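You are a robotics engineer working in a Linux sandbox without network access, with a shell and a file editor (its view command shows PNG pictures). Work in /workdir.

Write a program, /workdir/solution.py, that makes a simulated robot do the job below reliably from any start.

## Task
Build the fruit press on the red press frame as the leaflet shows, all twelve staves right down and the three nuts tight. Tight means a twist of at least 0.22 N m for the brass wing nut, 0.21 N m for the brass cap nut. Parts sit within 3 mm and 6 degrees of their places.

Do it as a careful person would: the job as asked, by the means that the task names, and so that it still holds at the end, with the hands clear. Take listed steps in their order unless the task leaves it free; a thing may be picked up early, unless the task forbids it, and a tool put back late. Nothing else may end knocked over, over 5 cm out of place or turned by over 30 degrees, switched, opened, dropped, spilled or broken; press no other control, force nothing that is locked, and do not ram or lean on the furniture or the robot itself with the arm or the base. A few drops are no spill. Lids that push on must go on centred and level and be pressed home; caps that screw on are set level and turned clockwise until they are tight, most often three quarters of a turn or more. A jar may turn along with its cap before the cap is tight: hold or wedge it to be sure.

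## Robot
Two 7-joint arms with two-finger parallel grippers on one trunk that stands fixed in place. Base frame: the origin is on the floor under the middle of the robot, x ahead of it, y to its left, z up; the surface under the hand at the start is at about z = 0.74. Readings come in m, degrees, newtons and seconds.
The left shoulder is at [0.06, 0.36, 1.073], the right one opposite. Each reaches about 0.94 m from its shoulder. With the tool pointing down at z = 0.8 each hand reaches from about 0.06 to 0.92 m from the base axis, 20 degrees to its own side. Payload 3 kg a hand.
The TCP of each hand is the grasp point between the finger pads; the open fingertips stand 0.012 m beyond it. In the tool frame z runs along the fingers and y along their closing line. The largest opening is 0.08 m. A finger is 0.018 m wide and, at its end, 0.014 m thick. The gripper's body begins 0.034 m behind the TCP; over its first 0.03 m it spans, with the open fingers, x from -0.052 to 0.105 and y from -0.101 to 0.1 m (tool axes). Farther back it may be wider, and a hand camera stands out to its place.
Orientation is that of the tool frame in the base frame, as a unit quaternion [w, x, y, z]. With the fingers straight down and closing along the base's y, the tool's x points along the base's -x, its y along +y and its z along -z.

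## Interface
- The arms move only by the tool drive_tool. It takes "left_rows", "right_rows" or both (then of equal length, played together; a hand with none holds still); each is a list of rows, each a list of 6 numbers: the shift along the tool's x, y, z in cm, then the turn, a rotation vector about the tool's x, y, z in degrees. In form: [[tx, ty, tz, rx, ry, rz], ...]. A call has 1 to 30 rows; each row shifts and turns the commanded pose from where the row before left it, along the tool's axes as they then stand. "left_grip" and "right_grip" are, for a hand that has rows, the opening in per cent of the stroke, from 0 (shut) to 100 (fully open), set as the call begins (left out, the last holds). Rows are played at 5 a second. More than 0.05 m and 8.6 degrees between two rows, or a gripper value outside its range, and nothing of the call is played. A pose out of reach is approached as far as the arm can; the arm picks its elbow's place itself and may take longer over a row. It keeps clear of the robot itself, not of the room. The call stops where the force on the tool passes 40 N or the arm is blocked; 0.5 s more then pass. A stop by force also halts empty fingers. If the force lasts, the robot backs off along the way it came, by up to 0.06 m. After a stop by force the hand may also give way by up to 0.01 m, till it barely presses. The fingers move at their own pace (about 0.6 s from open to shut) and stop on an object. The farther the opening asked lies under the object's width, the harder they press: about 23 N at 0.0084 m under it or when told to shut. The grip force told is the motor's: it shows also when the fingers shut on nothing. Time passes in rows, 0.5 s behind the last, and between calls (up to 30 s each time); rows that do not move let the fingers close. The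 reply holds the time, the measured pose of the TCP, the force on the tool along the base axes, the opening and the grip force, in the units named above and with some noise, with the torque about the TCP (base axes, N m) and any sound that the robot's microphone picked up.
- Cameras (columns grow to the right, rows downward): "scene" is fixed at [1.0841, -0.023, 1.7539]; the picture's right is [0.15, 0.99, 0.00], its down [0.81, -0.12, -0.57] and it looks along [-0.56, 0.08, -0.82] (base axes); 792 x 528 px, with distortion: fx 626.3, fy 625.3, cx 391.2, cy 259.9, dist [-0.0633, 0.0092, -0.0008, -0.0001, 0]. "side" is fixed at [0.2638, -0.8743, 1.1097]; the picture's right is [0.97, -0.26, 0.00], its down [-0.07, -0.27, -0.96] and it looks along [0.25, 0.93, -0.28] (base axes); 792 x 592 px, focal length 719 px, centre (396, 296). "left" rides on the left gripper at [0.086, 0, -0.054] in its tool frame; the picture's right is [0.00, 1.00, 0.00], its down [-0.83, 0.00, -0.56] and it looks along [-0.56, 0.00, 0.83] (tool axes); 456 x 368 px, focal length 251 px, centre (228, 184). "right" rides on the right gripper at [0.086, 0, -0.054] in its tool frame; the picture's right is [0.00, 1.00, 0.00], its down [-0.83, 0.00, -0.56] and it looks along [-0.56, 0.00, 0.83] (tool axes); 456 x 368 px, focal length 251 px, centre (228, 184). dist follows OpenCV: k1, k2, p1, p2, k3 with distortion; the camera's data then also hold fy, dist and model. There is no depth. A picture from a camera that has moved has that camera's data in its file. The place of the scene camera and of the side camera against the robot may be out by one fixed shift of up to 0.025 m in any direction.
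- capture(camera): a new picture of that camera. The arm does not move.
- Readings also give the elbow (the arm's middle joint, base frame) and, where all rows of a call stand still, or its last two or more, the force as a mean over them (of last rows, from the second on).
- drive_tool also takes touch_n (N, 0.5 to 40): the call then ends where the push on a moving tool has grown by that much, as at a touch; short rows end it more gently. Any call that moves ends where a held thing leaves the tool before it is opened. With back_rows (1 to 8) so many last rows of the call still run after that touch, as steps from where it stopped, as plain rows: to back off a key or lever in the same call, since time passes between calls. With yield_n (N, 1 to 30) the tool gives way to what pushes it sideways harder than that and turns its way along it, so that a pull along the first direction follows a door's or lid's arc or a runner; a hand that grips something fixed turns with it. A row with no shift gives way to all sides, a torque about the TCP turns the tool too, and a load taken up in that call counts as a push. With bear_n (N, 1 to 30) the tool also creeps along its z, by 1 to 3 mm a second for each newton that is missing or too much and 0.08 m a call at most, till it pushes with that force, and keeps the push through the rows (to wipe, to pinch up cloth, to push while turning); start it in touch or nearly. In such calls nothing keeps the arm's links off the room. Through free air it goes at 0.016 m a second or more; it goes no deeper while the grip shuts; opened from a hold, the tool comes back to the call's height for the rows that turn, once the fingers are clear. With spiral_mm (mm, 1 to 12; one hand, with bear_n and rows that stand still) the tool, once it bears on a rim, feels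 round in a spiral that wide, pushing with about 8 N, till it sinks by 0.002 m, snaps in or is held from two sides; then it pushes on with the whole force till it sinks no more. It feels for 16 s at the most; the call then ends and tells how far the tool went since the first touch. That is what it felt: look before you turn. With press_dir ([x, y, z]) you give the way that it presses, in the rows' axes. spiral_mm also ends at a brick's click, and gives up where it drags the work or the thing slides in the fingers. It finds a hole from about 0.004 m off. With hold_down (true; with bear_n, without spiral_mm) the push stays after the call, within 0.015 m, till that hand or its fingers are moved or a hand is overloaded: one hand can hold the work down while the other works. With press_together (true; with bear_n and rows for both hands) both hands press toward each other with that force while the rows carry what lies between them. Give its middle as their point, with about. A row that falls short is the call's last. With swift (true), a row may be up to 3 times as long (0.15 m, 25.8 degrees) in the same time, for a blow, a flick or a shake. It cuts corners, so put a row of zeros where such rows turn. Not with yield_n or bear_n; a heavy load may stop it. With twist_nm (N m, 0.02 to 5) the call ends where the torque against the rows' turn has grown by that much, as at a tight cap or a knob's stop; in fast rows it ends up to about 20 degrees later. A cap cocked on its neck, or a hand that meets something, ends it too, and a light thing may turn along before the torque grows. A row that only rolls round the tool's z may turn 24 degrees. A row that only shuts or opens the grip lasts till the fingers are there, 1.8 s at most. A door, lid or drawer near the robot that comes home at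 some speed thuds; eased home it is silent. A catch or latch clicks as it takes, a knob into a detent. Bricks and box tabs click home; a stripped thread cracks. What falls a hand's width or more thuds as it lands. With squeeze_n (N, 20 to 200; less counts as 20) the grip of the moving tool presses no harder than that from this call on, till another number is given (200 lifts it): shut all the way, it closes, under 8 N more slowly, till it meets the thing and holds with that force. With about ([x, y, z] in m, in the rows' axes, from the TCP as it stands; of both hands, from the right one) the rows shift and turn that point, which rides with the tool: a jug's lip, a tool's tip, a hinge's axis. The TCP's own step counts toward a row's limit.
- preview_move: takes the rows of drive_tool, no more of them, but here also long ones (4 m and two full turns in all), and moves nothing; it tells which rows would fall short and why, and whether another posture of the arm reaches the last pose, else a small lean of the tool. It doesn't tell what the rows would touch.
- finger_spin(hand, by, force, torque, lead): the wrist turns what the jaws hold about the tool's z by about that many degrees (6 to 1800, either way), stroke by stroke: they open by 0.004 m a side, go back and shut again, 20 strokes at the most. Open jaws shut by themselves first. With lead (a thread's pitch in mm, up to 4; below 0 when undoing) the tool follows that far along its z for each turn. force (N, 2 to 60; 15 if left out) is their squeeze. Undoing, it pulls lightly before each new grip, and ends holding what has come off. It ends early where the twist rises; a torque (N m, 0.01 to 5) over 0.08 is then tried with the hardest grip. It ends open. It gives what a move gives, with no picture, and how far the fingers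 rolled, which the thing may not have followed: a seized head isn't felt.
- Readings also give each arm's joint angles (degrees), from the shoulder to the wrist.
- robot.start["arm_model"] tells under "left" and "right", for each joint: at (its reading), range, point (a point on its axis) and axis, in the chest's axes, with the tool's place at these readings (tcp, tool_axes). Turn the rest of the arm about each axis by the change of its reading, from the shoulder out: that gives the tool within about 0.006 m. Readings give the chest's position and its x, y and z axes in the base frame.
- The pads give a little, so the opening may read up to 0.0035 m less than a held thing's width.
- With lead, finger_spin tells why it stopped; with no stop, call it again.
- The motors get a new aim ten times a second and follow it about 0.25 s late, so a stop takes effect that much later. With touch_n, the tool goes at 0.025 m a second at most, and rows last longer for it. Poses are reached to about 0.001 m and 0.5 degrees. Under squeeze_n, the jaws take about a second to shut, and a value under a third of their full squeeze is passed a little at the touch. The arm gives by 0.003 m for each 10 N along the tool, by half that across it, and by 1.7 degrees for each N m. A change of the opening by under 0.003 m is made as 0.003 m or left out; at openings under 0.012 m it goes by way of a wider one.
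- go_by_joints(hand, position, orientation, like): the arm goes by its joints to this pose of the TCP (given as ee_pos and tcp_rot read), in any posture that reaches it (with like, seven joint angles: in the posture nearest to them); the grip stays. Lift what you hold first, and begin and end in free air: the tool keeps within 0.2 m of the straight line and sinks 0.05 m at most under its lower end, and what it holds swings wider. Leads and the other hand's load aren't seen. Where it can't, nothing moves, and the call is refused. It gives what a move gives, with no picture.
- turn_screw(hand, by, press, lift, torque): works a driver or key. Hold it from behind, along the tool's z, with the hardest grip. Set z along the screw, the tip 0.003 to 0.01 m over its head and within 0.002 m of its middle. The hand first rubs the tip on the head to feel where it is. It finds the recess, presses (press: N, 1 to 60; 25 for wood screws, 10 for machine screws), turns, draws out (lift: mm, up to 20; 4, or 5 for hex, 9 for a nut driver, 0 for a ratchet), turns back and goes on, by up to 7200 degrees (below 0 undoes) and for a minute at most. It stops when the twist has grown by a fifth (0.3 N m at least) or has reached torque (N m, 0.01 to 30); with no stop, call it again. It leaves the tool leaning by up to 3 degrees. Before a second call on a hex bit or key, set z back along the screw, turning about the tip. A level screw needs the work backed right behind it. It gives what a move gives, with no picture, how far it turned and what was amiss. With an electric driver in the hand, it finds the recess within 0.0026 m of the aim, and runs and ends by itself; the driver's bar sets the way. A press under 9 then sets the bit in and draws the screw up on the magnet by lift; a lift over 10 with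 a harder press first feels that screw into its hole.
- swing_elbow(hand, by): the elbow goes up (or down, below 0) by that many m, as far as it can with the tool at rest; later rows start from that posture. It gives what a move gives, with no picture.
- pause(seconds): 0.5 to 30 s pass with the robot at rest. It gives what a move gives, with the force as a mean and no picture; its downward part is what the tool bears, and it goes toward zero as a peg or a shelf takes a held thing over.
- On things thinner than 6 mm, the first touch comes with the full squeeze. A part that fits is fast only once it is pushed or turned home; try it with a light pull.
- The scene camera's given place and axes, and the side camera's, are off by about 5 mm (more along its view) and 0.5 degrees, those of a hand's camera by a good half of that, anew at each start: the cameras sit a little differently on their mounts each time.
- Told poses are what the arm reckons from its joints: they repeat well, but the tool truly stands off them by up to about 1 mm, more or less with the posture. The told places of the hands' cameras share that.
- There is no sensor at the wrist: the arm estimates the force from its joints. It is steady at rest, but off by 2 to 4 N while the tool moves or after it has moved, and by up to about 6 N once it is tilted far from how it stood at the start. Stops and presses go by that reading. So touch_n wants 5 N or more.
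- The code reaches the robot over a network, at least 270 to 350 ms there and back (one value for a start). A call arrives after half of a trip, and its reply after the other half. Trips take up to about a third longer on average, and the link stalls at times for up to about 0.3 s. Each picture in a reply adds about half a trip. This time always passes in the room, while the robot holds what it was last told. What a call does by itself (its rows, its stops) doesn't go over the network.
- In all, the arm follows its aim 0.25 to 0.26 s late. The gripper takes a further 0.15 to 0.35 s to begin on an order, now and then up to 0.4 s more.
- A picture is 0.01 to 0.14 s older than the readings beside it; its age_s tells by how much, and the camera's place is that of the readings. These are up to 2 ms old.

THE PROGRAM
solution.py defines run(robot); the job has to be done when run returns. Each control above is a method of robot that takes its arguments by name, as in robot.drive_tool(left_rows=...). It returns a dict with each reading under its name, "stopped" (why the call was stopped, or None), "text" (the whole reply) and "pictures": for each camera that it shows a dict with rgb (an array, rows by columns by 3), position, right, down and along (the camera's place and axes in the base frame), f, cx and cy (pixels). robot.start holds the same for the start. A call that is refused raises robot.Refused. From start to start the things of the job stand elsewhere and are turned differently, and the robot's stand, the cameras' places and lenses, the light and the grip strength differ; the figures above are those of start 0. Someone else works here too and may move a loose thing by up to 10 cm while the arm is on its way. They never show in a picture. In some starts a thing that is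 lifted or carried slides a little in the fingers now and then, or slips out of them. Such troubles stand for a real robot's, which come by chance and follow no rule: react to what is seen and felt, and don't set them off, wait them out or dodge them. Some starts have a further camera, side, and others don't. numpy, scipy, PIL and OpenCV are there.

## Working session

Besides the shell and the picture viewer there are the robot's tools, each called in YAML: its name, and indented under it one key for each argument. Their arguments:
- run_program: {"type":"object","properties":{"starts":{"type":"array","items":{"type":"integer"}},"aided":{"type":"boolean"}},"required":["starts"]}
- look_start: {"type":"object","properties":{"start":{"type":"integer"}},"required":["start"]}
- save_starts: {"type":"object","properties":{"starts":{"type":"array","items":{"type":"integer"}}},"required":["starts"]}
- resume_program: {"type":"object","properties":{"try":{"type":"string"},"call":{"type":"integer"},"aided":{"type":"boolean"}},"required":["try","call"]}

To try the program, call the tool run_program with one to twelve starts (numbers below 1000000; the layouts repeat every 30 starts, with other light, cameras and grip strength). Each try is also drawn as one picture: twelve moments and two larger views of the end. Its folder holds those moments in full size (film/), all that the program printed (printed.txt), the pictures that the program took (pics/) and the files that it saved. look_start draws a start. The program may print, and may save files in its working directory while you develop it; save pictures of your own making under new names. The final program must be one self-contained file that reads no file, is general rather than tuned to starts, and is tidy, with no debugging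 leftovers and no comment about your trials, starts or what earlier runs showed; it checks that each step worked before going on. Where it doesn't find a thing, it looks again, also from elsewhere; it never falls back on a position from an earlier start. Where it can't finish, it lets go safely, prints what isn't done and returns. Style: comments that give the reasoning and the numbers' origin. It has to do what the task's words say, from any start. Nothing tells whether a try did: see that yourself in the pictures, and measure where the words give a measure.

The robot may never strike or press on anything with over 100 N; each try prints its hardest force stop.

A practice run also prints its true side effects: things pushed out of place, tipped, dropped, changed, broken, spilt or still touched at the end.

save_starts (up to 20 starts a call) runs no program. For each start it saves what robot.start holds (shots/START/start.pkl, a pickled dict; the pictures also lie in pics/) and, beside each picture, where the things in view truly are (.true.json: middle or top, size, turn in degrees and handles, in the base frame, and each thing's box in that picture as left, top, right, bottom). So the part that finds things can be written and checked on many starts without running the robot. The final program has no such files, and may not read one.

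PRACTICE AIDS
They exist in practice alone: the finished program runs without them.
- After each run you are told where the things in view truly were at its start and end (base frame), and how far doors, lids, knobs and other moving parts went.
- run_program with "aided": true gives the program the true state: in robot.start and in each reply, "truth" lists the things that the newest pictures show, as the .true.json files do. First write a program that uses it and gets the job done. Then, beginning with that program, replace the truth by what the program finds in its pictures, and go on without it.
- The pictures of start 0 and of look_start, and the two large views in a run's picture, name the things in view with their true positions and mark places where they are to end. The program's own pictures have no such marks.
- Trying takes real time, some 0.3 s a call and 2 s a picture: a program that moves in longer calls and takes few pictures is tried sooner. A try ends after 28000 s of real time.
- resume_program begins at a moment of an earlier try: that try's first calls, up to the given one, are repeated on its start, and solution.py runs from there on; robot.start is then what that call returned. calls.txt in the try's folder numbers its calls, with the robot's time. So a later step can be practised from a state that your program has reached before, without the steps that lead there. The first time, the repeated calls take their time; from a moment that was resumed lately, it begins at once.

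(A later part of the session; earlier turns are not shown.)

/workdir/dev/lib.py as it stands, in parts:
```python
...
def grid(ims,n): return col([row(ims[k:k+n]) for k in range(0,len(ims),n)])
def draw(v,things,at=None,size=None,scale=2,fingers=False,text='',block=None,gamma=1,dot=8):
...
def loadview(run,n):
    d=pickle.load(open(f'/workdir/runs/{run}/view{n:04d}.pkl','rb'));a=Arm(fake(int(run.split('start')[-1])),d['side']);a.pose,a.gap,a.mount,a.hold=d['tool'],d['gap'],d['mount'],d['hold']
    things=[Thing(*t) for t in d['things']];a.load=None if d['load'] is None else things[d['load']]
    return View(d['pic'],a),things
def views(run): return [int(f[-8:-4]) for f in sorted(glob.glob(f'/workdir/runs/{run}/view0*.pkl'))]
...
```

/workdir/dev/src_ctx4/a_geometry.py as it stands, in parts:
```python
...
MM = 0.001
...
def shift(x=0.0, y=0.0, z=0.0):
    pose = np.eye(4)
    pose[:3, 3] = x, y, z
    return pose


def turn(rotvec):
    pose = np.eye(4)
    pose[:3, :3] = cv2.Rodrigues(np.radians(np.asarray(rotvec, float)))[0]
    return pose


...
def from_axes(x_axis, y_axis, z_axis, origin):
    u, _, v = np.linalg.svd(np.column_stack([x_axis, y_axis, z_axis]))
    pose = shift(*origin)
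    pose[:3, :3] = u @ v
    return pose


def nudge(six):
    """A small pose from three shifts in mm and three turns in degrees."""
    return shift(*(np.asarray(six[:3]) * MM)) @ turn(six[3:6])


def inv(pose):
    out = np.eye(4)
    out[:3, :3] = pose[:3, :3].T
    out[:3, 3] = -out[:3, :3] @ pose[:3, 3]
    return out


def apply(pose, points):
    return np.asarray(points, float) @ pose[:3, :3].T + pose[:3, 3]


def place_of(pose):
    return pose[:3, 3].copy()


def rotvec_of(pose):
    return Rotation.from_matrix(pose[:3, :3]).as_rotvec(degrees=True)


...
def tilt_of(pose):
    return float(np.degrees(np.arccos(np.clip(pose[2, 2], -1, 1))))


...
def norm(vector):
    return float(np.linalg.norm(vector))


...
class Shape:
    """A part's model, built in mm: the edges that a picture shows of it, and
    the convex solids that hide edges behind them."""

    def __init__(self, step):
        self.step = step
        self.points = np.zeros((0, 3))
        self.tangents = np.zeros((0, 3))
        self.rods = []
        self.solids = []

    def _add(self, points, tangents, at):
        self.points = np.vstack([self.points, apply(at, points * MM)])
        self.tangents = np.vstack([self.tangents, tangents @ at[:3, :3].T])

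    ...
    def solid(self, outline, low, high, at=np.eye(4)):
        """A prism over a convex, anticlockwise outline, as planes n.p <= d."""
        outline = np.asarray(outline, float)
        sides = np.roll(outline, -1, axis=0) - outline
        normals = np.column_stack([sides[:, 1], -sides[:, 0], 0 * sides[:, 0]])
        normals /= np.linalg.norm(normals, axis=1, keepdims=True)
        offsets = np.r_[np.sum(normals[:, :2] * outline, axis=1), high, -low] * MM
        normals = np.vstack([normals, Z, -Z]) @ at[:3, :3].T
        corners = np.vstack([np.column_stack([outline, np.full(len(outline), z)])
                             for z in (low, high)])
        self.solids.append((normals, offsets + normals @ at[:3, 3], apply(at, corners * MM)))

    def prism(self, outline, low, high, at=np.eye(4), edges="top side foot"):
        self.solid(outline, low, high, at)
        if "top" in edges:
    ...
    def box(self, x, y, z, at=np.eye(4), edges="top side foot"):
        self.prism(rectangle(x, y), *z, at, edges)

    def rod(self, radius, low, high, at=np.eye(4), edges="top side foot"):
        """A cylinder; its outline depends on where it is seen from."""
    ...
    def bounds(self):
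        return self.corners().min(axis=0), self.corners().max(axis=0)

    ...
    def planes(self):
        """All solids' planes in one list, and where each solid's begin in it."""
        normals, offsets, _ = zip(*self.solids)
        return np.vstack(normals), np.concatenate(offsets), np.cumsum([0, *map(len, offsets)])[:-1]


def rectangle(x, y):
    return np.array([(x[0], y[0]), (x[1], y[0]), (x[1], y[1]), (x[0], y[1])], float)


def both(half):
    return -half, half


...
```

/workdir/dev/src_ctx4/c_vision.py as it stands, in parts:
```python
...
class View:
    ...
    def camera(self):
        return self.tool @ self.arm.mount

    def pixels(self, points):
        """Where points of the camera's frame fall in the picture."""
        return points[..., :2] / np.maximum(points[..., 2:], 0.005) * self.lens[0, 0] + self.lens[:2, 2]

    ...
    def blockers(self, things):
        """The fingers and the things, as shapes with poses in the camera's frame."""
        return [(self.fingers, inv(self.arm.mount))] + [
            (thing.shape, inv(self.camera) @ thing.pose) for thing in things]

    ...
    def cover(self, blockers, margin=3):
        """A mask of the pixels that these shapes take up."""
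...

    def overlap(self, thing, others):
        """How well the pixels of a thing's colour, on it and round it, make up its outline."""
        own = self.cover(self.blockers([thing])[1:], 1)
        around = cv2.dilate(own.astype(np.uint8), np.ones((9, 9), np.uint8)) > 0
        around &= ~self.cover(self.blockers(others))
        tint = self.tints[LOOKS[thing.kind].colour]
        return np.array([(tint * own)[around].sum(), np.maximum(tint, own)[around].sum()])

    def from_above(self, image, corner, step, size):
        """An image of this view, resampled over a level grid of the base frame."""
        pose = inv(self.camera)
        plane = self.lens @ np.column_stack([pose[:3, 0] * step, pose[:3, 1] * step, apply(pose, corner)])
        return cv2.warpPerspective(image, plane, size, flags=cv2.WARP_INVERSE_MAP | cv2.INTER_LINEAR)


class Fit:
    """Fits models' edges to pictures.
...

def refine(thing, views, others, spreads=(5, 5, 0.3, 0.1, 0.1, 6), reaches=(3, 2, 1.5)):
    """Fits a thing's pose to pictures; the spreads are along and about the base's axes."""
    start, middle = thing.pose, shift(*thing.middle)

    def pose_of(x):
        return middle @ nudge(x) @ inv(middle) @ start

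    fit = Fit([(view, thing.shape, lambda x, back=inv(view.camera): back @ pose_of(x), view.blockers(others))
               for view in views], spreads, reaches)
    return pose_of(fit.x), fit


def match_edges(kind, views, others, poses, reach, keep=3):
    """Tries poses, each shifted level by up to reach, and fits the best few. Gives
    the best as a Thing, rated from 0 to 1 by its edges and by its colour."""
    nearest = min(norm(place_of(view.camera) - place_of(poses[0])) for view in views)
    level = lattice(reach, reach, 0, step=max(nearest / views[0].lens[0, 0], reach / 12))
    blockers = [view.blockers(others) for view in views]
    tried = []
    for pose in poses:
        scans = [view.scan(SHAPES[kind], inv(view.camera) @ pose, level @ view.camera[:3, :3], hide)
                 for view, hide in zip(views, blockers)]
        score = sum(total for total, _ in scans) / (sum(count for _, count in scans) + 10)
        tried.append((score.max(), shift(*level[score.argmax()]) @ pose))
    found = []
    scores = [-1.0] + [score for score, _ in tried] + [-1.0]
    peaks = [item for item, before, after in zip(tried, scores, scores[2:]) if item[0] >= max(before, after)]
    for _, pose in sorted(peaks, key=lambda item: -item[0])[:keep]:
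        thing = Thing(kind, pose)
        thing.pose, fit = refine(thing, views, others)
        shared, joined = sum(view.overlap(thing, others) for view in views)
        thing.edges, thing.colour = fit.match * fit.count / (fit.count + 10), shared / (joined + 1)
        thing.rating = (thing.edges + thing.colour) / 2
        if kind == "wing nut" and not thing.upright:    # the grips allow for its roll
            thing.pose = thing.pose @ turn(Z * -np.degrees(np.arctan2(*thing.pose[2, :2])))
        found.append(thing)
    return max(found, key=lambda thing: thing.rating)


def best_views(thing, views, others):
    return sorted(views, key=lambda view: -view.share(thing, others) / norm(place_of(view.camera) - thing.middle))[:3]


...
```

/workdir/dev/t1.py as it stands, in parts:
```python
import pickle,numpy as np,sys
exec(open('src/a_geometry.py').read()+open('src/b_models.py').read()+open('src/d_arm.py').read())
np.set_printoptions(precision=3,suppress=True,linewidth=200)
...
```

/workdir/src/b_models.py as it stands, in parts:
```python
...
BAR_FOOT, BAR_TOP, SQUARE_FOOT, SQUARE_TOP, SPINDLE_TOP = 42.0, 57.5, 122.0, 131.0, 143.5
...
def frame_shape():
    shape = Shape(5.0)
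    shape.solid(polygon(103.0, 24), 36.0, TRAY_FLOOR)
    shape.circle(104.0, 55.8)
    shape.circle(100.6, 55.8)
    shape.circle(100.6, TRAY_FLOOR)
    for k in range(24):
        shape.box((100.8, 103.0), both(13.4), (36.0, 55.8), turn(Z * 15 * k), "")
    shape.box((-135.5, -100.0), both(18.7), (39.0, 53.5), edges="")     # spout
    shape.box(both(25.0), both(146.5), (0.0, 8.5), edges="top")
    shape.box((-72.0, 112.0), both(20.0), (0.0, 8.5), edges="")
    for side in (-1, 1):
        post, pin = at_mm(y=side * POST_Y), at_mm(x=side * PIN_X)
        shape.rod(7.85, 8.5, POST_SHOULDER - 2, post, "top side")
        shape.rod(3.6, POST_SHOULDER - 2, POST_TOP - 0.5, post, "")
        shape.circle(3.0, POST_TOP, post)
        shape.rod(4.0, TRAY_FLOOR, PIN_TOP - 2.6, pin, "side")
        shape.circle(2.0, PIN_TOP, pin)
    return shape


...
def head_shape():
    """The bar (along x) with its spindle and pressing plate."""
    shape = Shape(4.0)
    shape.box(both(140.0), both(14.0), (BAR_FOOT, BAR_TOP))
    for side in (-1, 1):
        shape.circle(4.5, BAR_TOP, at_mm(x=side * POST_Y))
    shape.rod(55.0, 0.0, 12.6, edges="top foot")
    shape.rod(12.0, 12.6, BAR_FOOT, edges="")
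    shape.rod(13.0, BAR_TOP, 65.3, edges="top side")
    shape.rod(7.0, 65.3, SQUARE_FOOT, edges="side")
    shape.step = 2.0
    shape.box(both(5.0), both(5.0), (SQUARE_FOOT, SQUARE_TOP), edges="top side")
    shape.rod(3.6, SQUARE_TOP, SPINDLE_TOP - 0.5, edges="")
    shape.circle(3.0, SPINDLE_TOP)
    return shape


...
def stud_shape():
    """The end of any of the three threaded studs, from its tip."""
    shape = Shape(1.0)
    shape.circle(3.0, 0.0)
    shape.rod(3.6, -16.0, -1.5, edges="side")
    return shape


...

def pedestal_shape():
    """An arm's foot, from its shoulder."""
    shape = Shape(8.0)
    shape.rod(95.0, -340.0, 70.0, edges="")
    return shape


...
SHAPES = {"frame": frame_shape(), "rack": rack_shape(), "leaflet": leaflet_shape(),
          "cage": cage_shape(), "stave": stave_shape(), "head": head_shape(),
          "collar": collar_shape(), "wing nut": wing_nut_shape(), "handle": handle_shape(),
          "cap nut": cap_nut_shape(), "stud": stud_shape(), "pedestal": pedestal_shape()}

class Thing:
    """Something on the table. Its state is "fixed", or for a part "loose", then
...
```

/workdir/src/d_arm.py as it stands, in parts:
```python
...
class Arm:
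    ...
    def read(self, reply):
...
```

View /workdir/runs/025_start45/film.png

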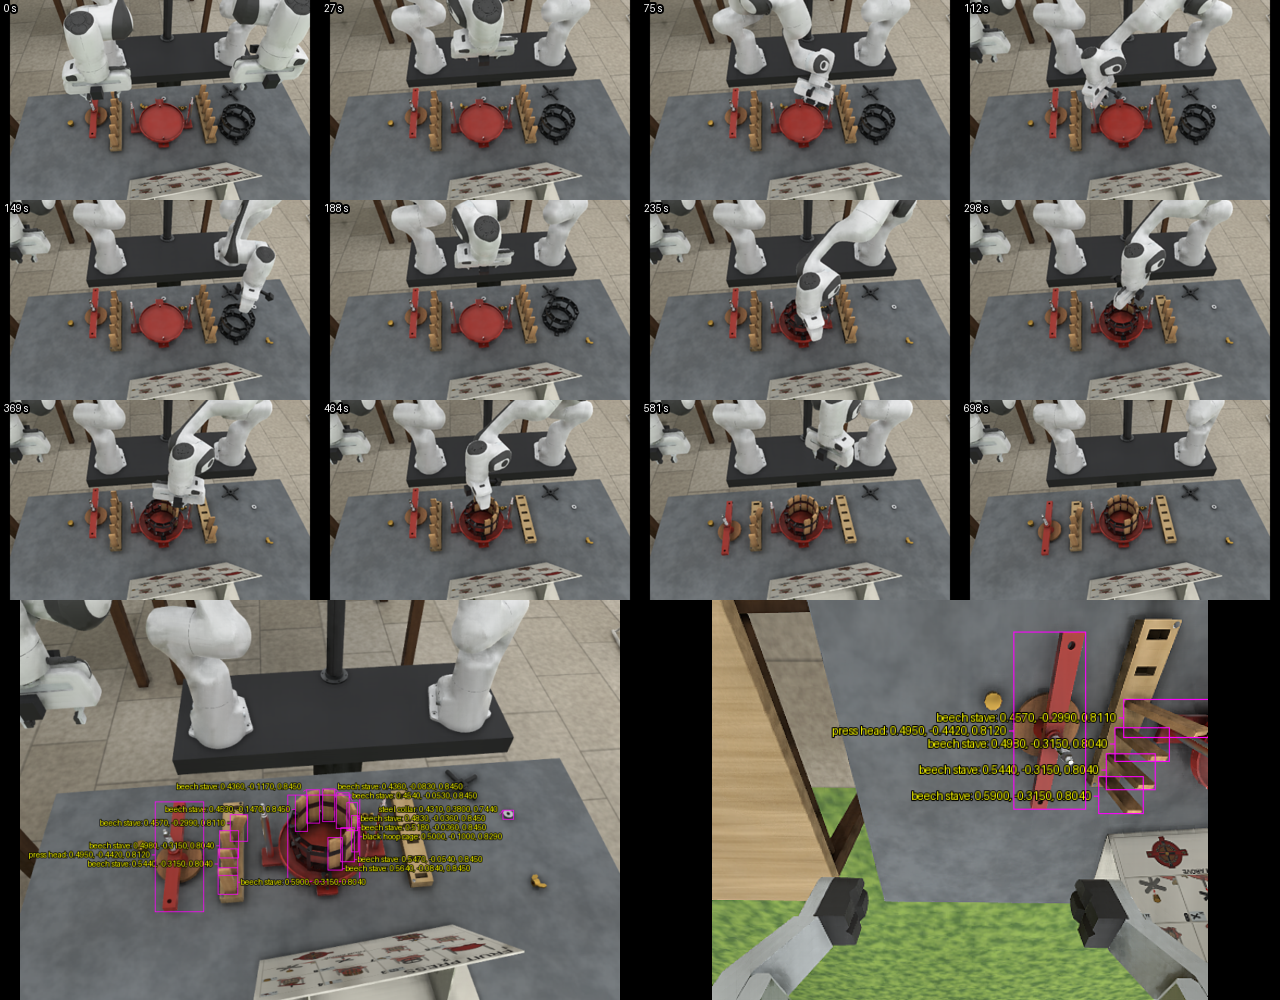

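```bash
cd /workdir; cp -r src dev/src_ctx5
python - <<'E'
import re
p='src/a_geometry.py';s=open(p).read()
s=s.replace('''    """A part's model, built in mm: the edges that a picture shows of it, and
    the convex solids that hide edges behind them."""

    def __init__(self, step):
        self.step = step
''','''    """A part's model, built in mm: the edges that a picture shows of it, and the
    convex solids that it is made of. What is added gets its points a step apart
    and has the colour that is set then; None stands for any colour."""

    def __init__(self, step, colour=None):
        self.step, self.colour = step, colour
''')
s=s.replace('''        self.solids = []

''','''        self.solids = []
        self.colours = []

''')
s=s.replace('''apply(at, corners * MM)))

    def prism''','''apply(at, corners * MM)))
        self.colours.append(self.colour)

    def prism''')
s=s.replace('''np.cumsum([0, *map(len, offsets)])[:-1]
''','''np.cumsum([0, *map(len, offsets)])[:-1]

    @functools.cache
    def filling(self):
        """Some 60 points spread through the solids."""
        points = np.random.default_rng(0).uniform(*self.bounds(), (4000, 3))
        normals, offsets, starts = self.planes()
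        return points[np.maximum.reduceat(points @ normals.T - offsets, starts, axis=1).min(axis=1) < 0][:60]
''')
open(p,'w').write(s)

p='src/b_models.py';s=open(p).read()
for name,col in dict(frame='red',rack='wood',stave='wood',cage='black',head='red',collar='white',wing_nut='brass',handle='black',cap_nut='brass',stud='white').items():
    s,n=re.subn(r'(def %s_shape\(\):.*?shape = Shape\([0-9.]+)\)'%name,r'\1, "%s")'%col,s,count=1,flags=re.S);assert n
s=s.replace('''    for side in (-1, 1):
        post, pin =''','''    shape.colour = "white"
    for side in (-1, 1):
        post, pin =''')
s=s.replace('''    shape.rod(55.0, 0.0, 12.6, edges="top foot")
    shape.rod(12.0, 12.6, BAR_FOOT, edges="")
    shape.rod(13.0, BAR_TOP, 65.3, edges="top side")
''','''    shape.rod(13.0, BAR_TOP, 65.3, edges="top side")
    shape.colour = "wood"
    shape.rod(55.0, 0.0, 12.6, edges="top foot")
    shape.colour = "white"
    shape.rod(12.0, 12.6, BAR_FOOT, edges="")
''')
s=s.replace('''def pedestal_shape():''','''def table_shape():
    """From the frame's foot."""
    shape = Shape(8.0, "grey")
    shape.box((-260.0, 450.0), both(720.0), (-30.0, 0.0), edges="")
    return shape


def pedestal_shape():''')
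s=s.replace('''"stud": stud_shape(), "pedestal": pedestal_shape()}''','''"stud": stud_shape(), "table": table_shape(),
          "pedestal": pedestal_shape()}''')
open(p,'w').write(s)
E
cat > /tmp/a.py <<'E'
exec(open('/workdir/dev/lib.py').read())
ims=[]
for run,n in (('025_start31',[k for k in views('025_start31') if 207<k<=225]),('025_start43',[k for k in views('025_start43') if 32<k<=54])):
    print(run,n)
    for k in n[:10]:
        v,T=loadview(run,k);ims.append(draw(v,[],scale=.7,text=f'{run[-2:]} {k}'))
cv2.imwrite('v/s.png',grid(ims,5))
E
python /tmp/a.py
```

```text
025_start31 [212, 214, 216, 219, 221, 223, 225]
025_start43 [36, 38, 40, 42, 45, 47, 49, 51, 54]
```

View /workdir/v/s.png

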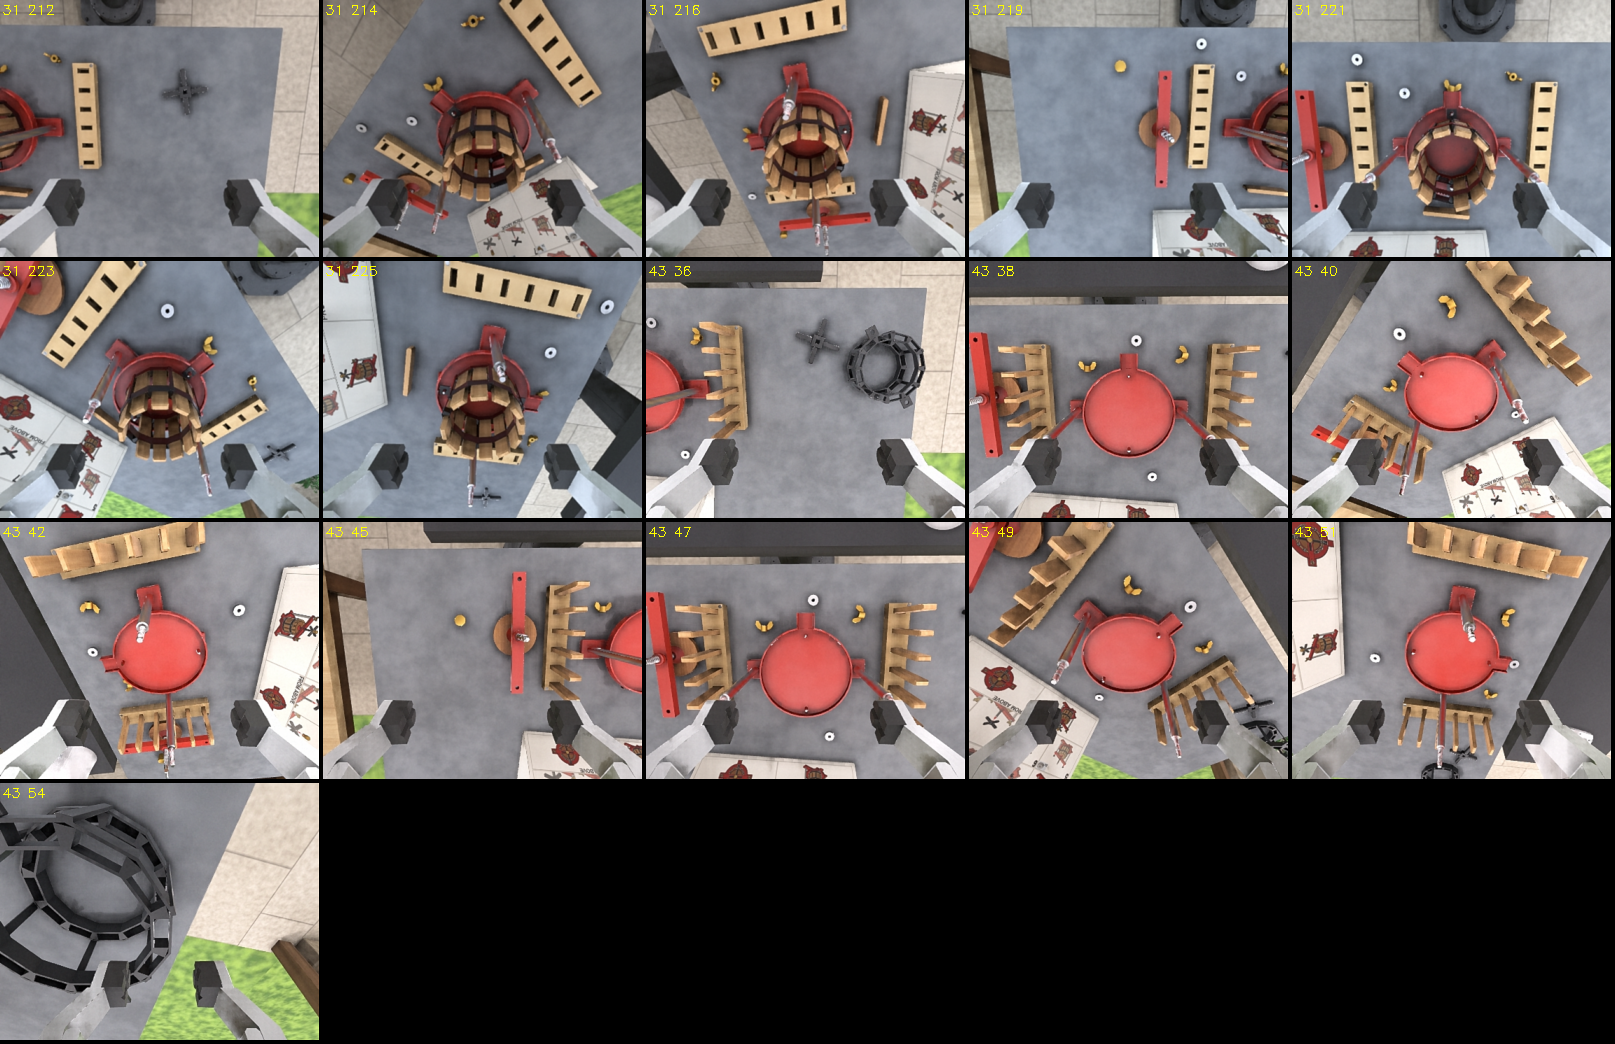

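```bash
cd /workdir; python - <<'E'
p='src/c_vision.py';s=open(p).read()
a=s.index('    def overlap(self, thing, others):');b=s.index('    def from_above(')
s=s[:a]+'''    def render(self, blockers, colours, window=np.s_[:, :]):
        """The depth of the shapes at each pixel of a window, and for each of the colours
        whether the shapes could show it there. A pixel that they miss could have any."""
        rows, columns = np.indices(self.image.shape[:2], np.float32)[(..., *window)]
        rays = np.dstack([columns, rows, np.ones_like(rows)]) @ np.float32(np.linalg.inv(self.lens).T)
        depth, shown = np.full(rows.shape, 2.0, np.float32), np.ones((*rows.shape, len(colours)), np.uint8)
        for shape, pose in blockers:
            for (normals, offsets, corners), colour in zip(shape.solids, shape.colours):
                spots = self.pixels(apply(pose, corners)) - (columns[0, 0], rows[0, 0])
                (left, top), (right, bottom) = np.maximum([spots.min(axis=0), spots.max(axis=0) + 2], 0).astype(int)
                box = np.s_[top:bottom, left:right]
                if depth[box].size:
                    normals = normals @ pose[:3, :3].T
                    rate = np.moveaxis(rays[box] @ np.float32(normals.T) + 1e-9, 2, 0)
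                    far = np.float32(offsets + normals @ pose[:3, 3])[:, None, None] / rate
                    enter = np.where(rate < 0, far, 0).max(axis=0)
                    hit = (enter < np.where(rate > 0, far, 2).min(axis=0)) & (enter < depth[box])
                    depth[box][hit], shown[box][hit] = enter[hit], [colour in (None, other) for other in colours]
        return depth, shown

    def clues(self, shape, others, window=np.s_[:, :]):
        """For each pixel: the depth of the other things, how much it has one of a shape's
        colours, and how much of that the other things, 2 pixels wider, don't account for."""
        colours = sorted(set(shape.colours))
        depth, shown = self.render(self.blockers(others), colours, window)
        tints = np.dstack([self.tints[colour][window] for colour in colours])
        shown = cv2.dilate(shown, np.ones((5, 5), np.uint8)).reshape(tints.shape)
        return depth, tints.max(axis=2), (tints * (1 - shown)).max(axis=2)

    def overlap(self, thing, others):
        """How well the pixels of a thing's colour, on it and round it, make up its outline:
        those that do, and all that count. Where the others have that colour too, few do."""
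        own = self.blockers([thing])[1:]
        around = cv2.dilate(self.cover(own, 1).astype(np.uint8), np.ones((9, 9), np.uint8))
        if not around.any():
            return np.zeros(2)
        window = ndimage.find_objects(around)[0]
        depth, tint, new = self.clues(thing.shape, others, window)
        own = self.render(own, [], window)[0] < np.minimum(depth + 2 * MM, 1.9)
        return np.array([new[own].sum(), (new * around[window]).sum() + (1 - 0.9 * tint - 0.1 * new)[own].sum()])

'''+s[b:]
s=s.replace('''        thing = Thing(kind, pose)
        thing.pose, fit = refine(thing, views, others)
        shared, joined = sum(view.overlap(thing, others) for view in views)
        thing.edges, thing.colour = fit.match * fit.count / (fit.count + 10), shared / (joined + 1)
        thing.rating = (thing.edges + thing.colour) / 2
        if kind == "wing nut" and not thing.upright:    # the grips allow for its roll
            thing.pose = thing.pose @ turn(Z * -np.degrees(np.arctan2(*thing.pose[2, :2])))
        found.append(thing)
    return max(found, key=lambda thing: thing.rating)
''','''        found.append(sighting(kind, pose, views, others))
    return max(found, key=lambda thing: thing.rating)
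''')
a=s.index('def refine(');b=s.index('def match_edges(')
s=s[:a]+'''LEVEL, FREE = (5, 5, 0.3, 0.1, 0.1, 6), (5, 5, 5, 8, 8, 8)


def sighting(kind, pose, views, others, spreads=LEVEL):
    """A part fitted to pictures from a pose near by, rated from 0 to 1 by its edges
    and by its colour. The spreads are along and about the base's axes."""
    thing = Thing(kind, pose)
    middle = shift(*thing.middle)

    def pose_of(x):
        return middle @ nudge(x) @ inv(middle) @ pose

    fit = Fit([(view, thing.shape, lambda x, back=inv(view.camera): back @ pose_of(x), view.blockers(others))
               for view in views], spreads, (3, 2, 1.5))
    thing.pose = pose_of(fit.x)
    shared, joined = sum(view.overlap(thing, others) for view in views)
    thing.edges = fit.match * fit.count / (fit.count + 10)
    thing.colour = shared / (joined + 1)  #DEV
    thing.rating = (thing.edges + shared / (joined + 1)) / 2
    return thing


'''+s[b:]
s+='''

class Swarm:
    """Many guesses at the pose of a part that may lie anyhow. Each keeps the best of a
    few random steps, first by colour alone, then by the edges too; the worst die out."""

    def __init__(self, kind, views, others):
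        self.shape, self.views, self.dice = SHAPES[kind], views, np.random.default_rng(0)
        self.centre = np.mean(self.shape.bounds(), axis=0)
        self.filling = np.float32(self.shape.filling() - self.centre)
        self.maps = []
        for view in views:
            depth, tint, new = view.clues(self.shape, others)
            self.maps.append(np.dstack([depth, new + tint - 1, view.grain]).astype(np.float32))
        self.turns, self.places = np.zeros((0, 3, 3)), np.zeros((0, 3))

    def read(self, points, turns, places):
        """For each view: the points of each guess in the camera's frame, the turns that
        take them there, and what the map has at them; nothing where they are hidden."""
        for view, clues in zip(self.views, self.maps):
            back = inv(view.camera)
            into = np.float32(back[:3, :3] @ turns).transpose(0, 2, 1)
            local = points @ into + np.float32(apply(back, places))[:, None]
            found = cv2.remap(clues, view.pixels(local).astype(np.float32), None, cv2.INTER_LINEAR)
            yield local, into, found[..., 1:] * (local[..., 2:] < found[..., :1] + 2 * MM)

    def colour_score(self, turns, places, points=None):
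        points = self.filling if points is None else points
        return sum(found[..., 0].mean(axis=1) for _, _, found in self.read(points, turns, places))

    def full_score(self, turns, places):
        keep, score = slice(None, None, len(self.shape.points) // 120 + 1), self.colour_score(turns, places)
        for local, into, found in self.read(np.float32(self.shape.points[keep] - self.centre), turns, places):
            tangents = np.float32(self.shape.tangents[keep]) @ into
            x, y = (tangents[..., k] * local[..., 2] - local[..., k] * tangents[..., 2] for k in (0, 1))
            score += 2 * np.mean((found[..., 1] * (y * y - x * x) - found[..., 2] * 2 * x * y) / (x * x + y * y + 1e-12), axis=1)
        return score

    def seed(self, middle, reach, table):
        """Guesses round the points, on the rays of unexplained pixels, that most views agree on."""
        points = []
        for view, clues in zip(self.views, self.maps):
            spots = np.argwhere(clues[..., 1] > 0.3)[:, ::-1]
            if len(spots):
                spots = spots[self.dice.integers(len(spots), size=30000 // len(self.views))]
                rays = np.column_stack([spots, np.ones(len(spots))]) @ (view.camera[:3, :3] @ np.linalg.inv(view.lens)).T
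                heights = table + 0.26 * self.dice.random(len(spots)) ** 2
                points.append(place_of(view.camera) + rays * ((heights - view.camera[2, 3]) / rays[:, 2])[:, None])
        points = np.vstack([middle, *points])
        points = points[np.linalg.norm((points - middle)[:, :2], axis=1) < reach]
        scores = self.colour_score(np.tile(np.eye(3), (len(points), 1, 1)), points, np.zeros((1, 3), np.float32))
        points = points[np.argsort(-scores)[:600]]
        self.turns = Rotation.from_quat(self.dice.normal(size=(12000, 4))).as_matrix()
        anchors = self.dice.choice(self.filling, len(self.turns))
        self.places = self.dice.choice(points, len(self.turns)) - np.einsum("nij,nj->ni", self.turns, anchors)

    def climb(self, score, count, steps, tries=6):
        """Keeps the best count guesses, and moves them by steps (mm) at the part's rim."""
        scores = score(self.turns, self.places)
        best = np.argsort(-scores)[:count]
        turns, places, scores = self.turns[best], self.places[best], scores[best]
        radii = np.sqrt(np.sum(self.filling ** 2) / len(self.filling) - np.mean(self.filling ** 2, axis=0))
        for step in np.repeat(steps, tries) * MM:
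            noise = self.dice.normal(size=(2, len(best), 3)) * step * (self.dice.random((2, len(best), 3)) < 0.5)
            new_turns = turns @ Rotation.from_rotvec(noise[0] / radii).as_matrix()
            new_places = places + np.einsum("nij,nj->ni", turns, noise[1])
            new_scores = score(new_turns, new_places)
            better = new_scores > scores
            turns[better], places[better], scores[better] = new_turns[better], new_places[better], new_scores[better]
        best = np.argsort(-scores)
        self.turns, self.places = turns[best], places[best]

    def leaders(self, count):
        """The best few poses that differ."""
        poses = []
        for matrix, place in zip(self.turns, self.places):
            pose = from_axes(*matrix.T, place) @ shift(*-self.centre)
            if all(norm(rotvec_of(inv(other) @ pose)) > 10 or norm(place_of(other) - place_of(pose)) > 0.005 for other in poses):
                poses.append(pose)
            if len(poses) == count:
                break
        return poses


def locate(kind, views, others, middle, reach):
    """The likeliest pose of a part that may lie anyhow within reach of middle, which is on the table."""
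    swarm = Swarm(kind, views, others)
    swarm.seed(middle, reach, middle[2])
    size = np.sqrt(np.mean(swarm.filling ** 2)) / (10 * MM)
    swarm.climb(swarm.colour_score, 1500, np.array([5, 4, 3]) * size)
    swarm.climb(swarm.colour_score, 500, np.array([3, 2, 1.5, 1]) * size)
    swarm.climb(swarm.full_score, 400, (3, 2, 1.5, 1))
    swarm.climb(swarm.full_score, 100, (2, 1.5, 1, 0.7, 0.5))
    poses = swarm.leaders(5)
    views = best_views(Thing(kind, poses[0]), views, others)
    return max((sighting(kind, pose, views, others, FREE) for pose in poses), key=lambda thing: thing.rating)
'''
open(p,'w').write(s)
E
cat > dev/t15.py <<'E'
"""locate on real drops"""
exec(open('/workdir/dev/lib.py').read())
def table_of(T): return Thing('table',[t for t in T if t.kind=='frame'][0].pose,'fixed')
cases=[('025_start31',207,225,'stave'),('025_start45',199,219,'stave'),('025_start43',32,51,'cage'),('025_start45',54,73,'cage'),('025_start43',73,92,'cage')]
ims=[]
for run,a,b,kind in cases:
    V=[loadview(run,k) for k in views(run) if a<k<=b];T=V[0][1];V=[v for v,_ in V]
    lost=max((t for t in T if t.kind==kind),key=lambda t:t.pose[2,3]);O=[t for t in T if t is not lost]+[table_of(T)];F=table_of(T).pose
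    t0=time.time();f=locate(kind,V,O,place_of(F),.8)
    print(run,kind,len(V),f'{time.time()-t0:.1f}s e{f.edges:.2f} c{f.colour:.2f}',(f.middle-place_of(F))*1000,round(tilt_of(f.pose),1),f.middle)
    for v in (best_views(f,V,O)*3)[:3]: ims.append(draw(v,[f],f.middle,(130,110),3,block=O+[f],dot=5))
cv2.imwrite('v/s.png',grid(ims,3))
E
python dev/t15.py
```

```text
025_start31 stave 7 2.7s e0.54 c0.57 [177.366 -13.709  21.351] 79.5 [ 0.827 -0.165  0.762]
025_start45 stave 8 2.9s e0.30 c0.51 [ -20.642 -282.624   49.835] 135.1 [ 0.479 -0.382  0.79 ]
025_start43 cage 8 3.6s e0.36 c0.37 [ -24.445 -237.285  -52.552] 76.0 [ 0.425 -0.187  0.688]
025_start45 cage 8 3.5s e0.64 c0.61 [ -9.608 376.119  44.156] 0.2 [0.49  0.277 0.784]
025_start43 cage 8 3.8s e0.32 c0.45 [ -48.777 -221.249  -41.937] 95.4 [ 0.401 -0.171  0.698]
```

View /workdir/v/s.png

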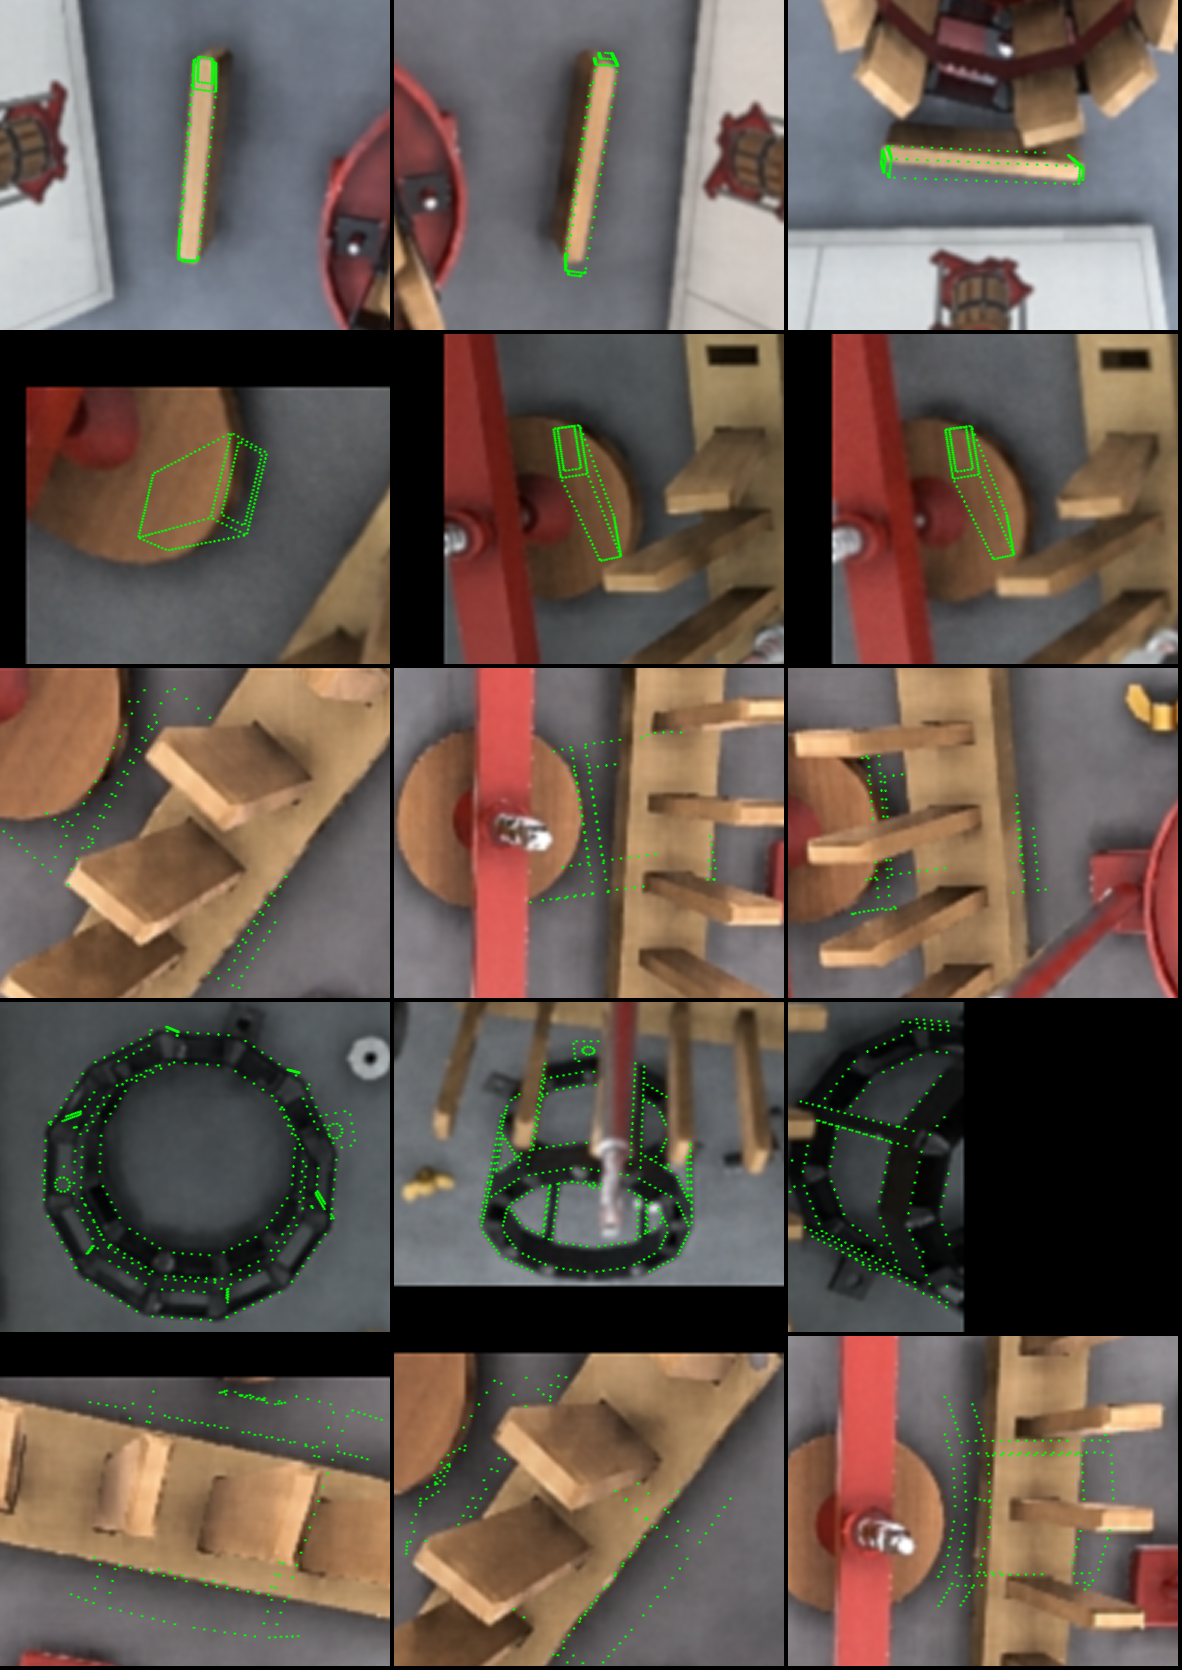

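```bash
cd /workdir; cat > /tmp/a.py <<'E'
exec(open('/workdir/dev/lib.py').read())
ims=[]
for run,k in (('025_start31',225),('025_start31',221),('025_start45',209),('025_start43',36),('025_start43',49)):
    if k not in views(run): k=min(views(run),key=lambda n:abs(n-k))
    v,T=loadview(run,k);t=v.tints
    ims+= [draw(v,[],scale=1),(255*np.dstack([t['brass'],t['wood'],t['red']])).astype('u1'),(255*np.dstack([t['black'],t['white'],t['white']])).astype('u1')]
cv2.imwrite('v/s.png',grid(ims[:12],3))
v,T=loadview('025_start31',225)
print(v.image[150,120:140].round())
E
python /tmp/a.py
```

```text
[[209. 173. 133.]
 [209. 173. 133.]
 [207. 173. 135.]
 [188. 158. 126.]
 [122.  99.  75.]
 [ 83.  66.  50.]
 [ 76.  61.  51.]
 [ 74.  61.  53.]
 [ 69.  60.  55.]
 [ 62.  57.  56.]
 [ 58.  58.  61.]
 [ 58.  61.  65.]
 [ 59.  61.  66.]
 [ 60.  63.  68.]
 [ 64.  66.  72.]
 [ 66.  69.  76.]
 [ 69.  73.  80.]
 [ 74.  79.  86.]
 [ 79.  84.  92.]
 [ 84.  89.  97.]]
```

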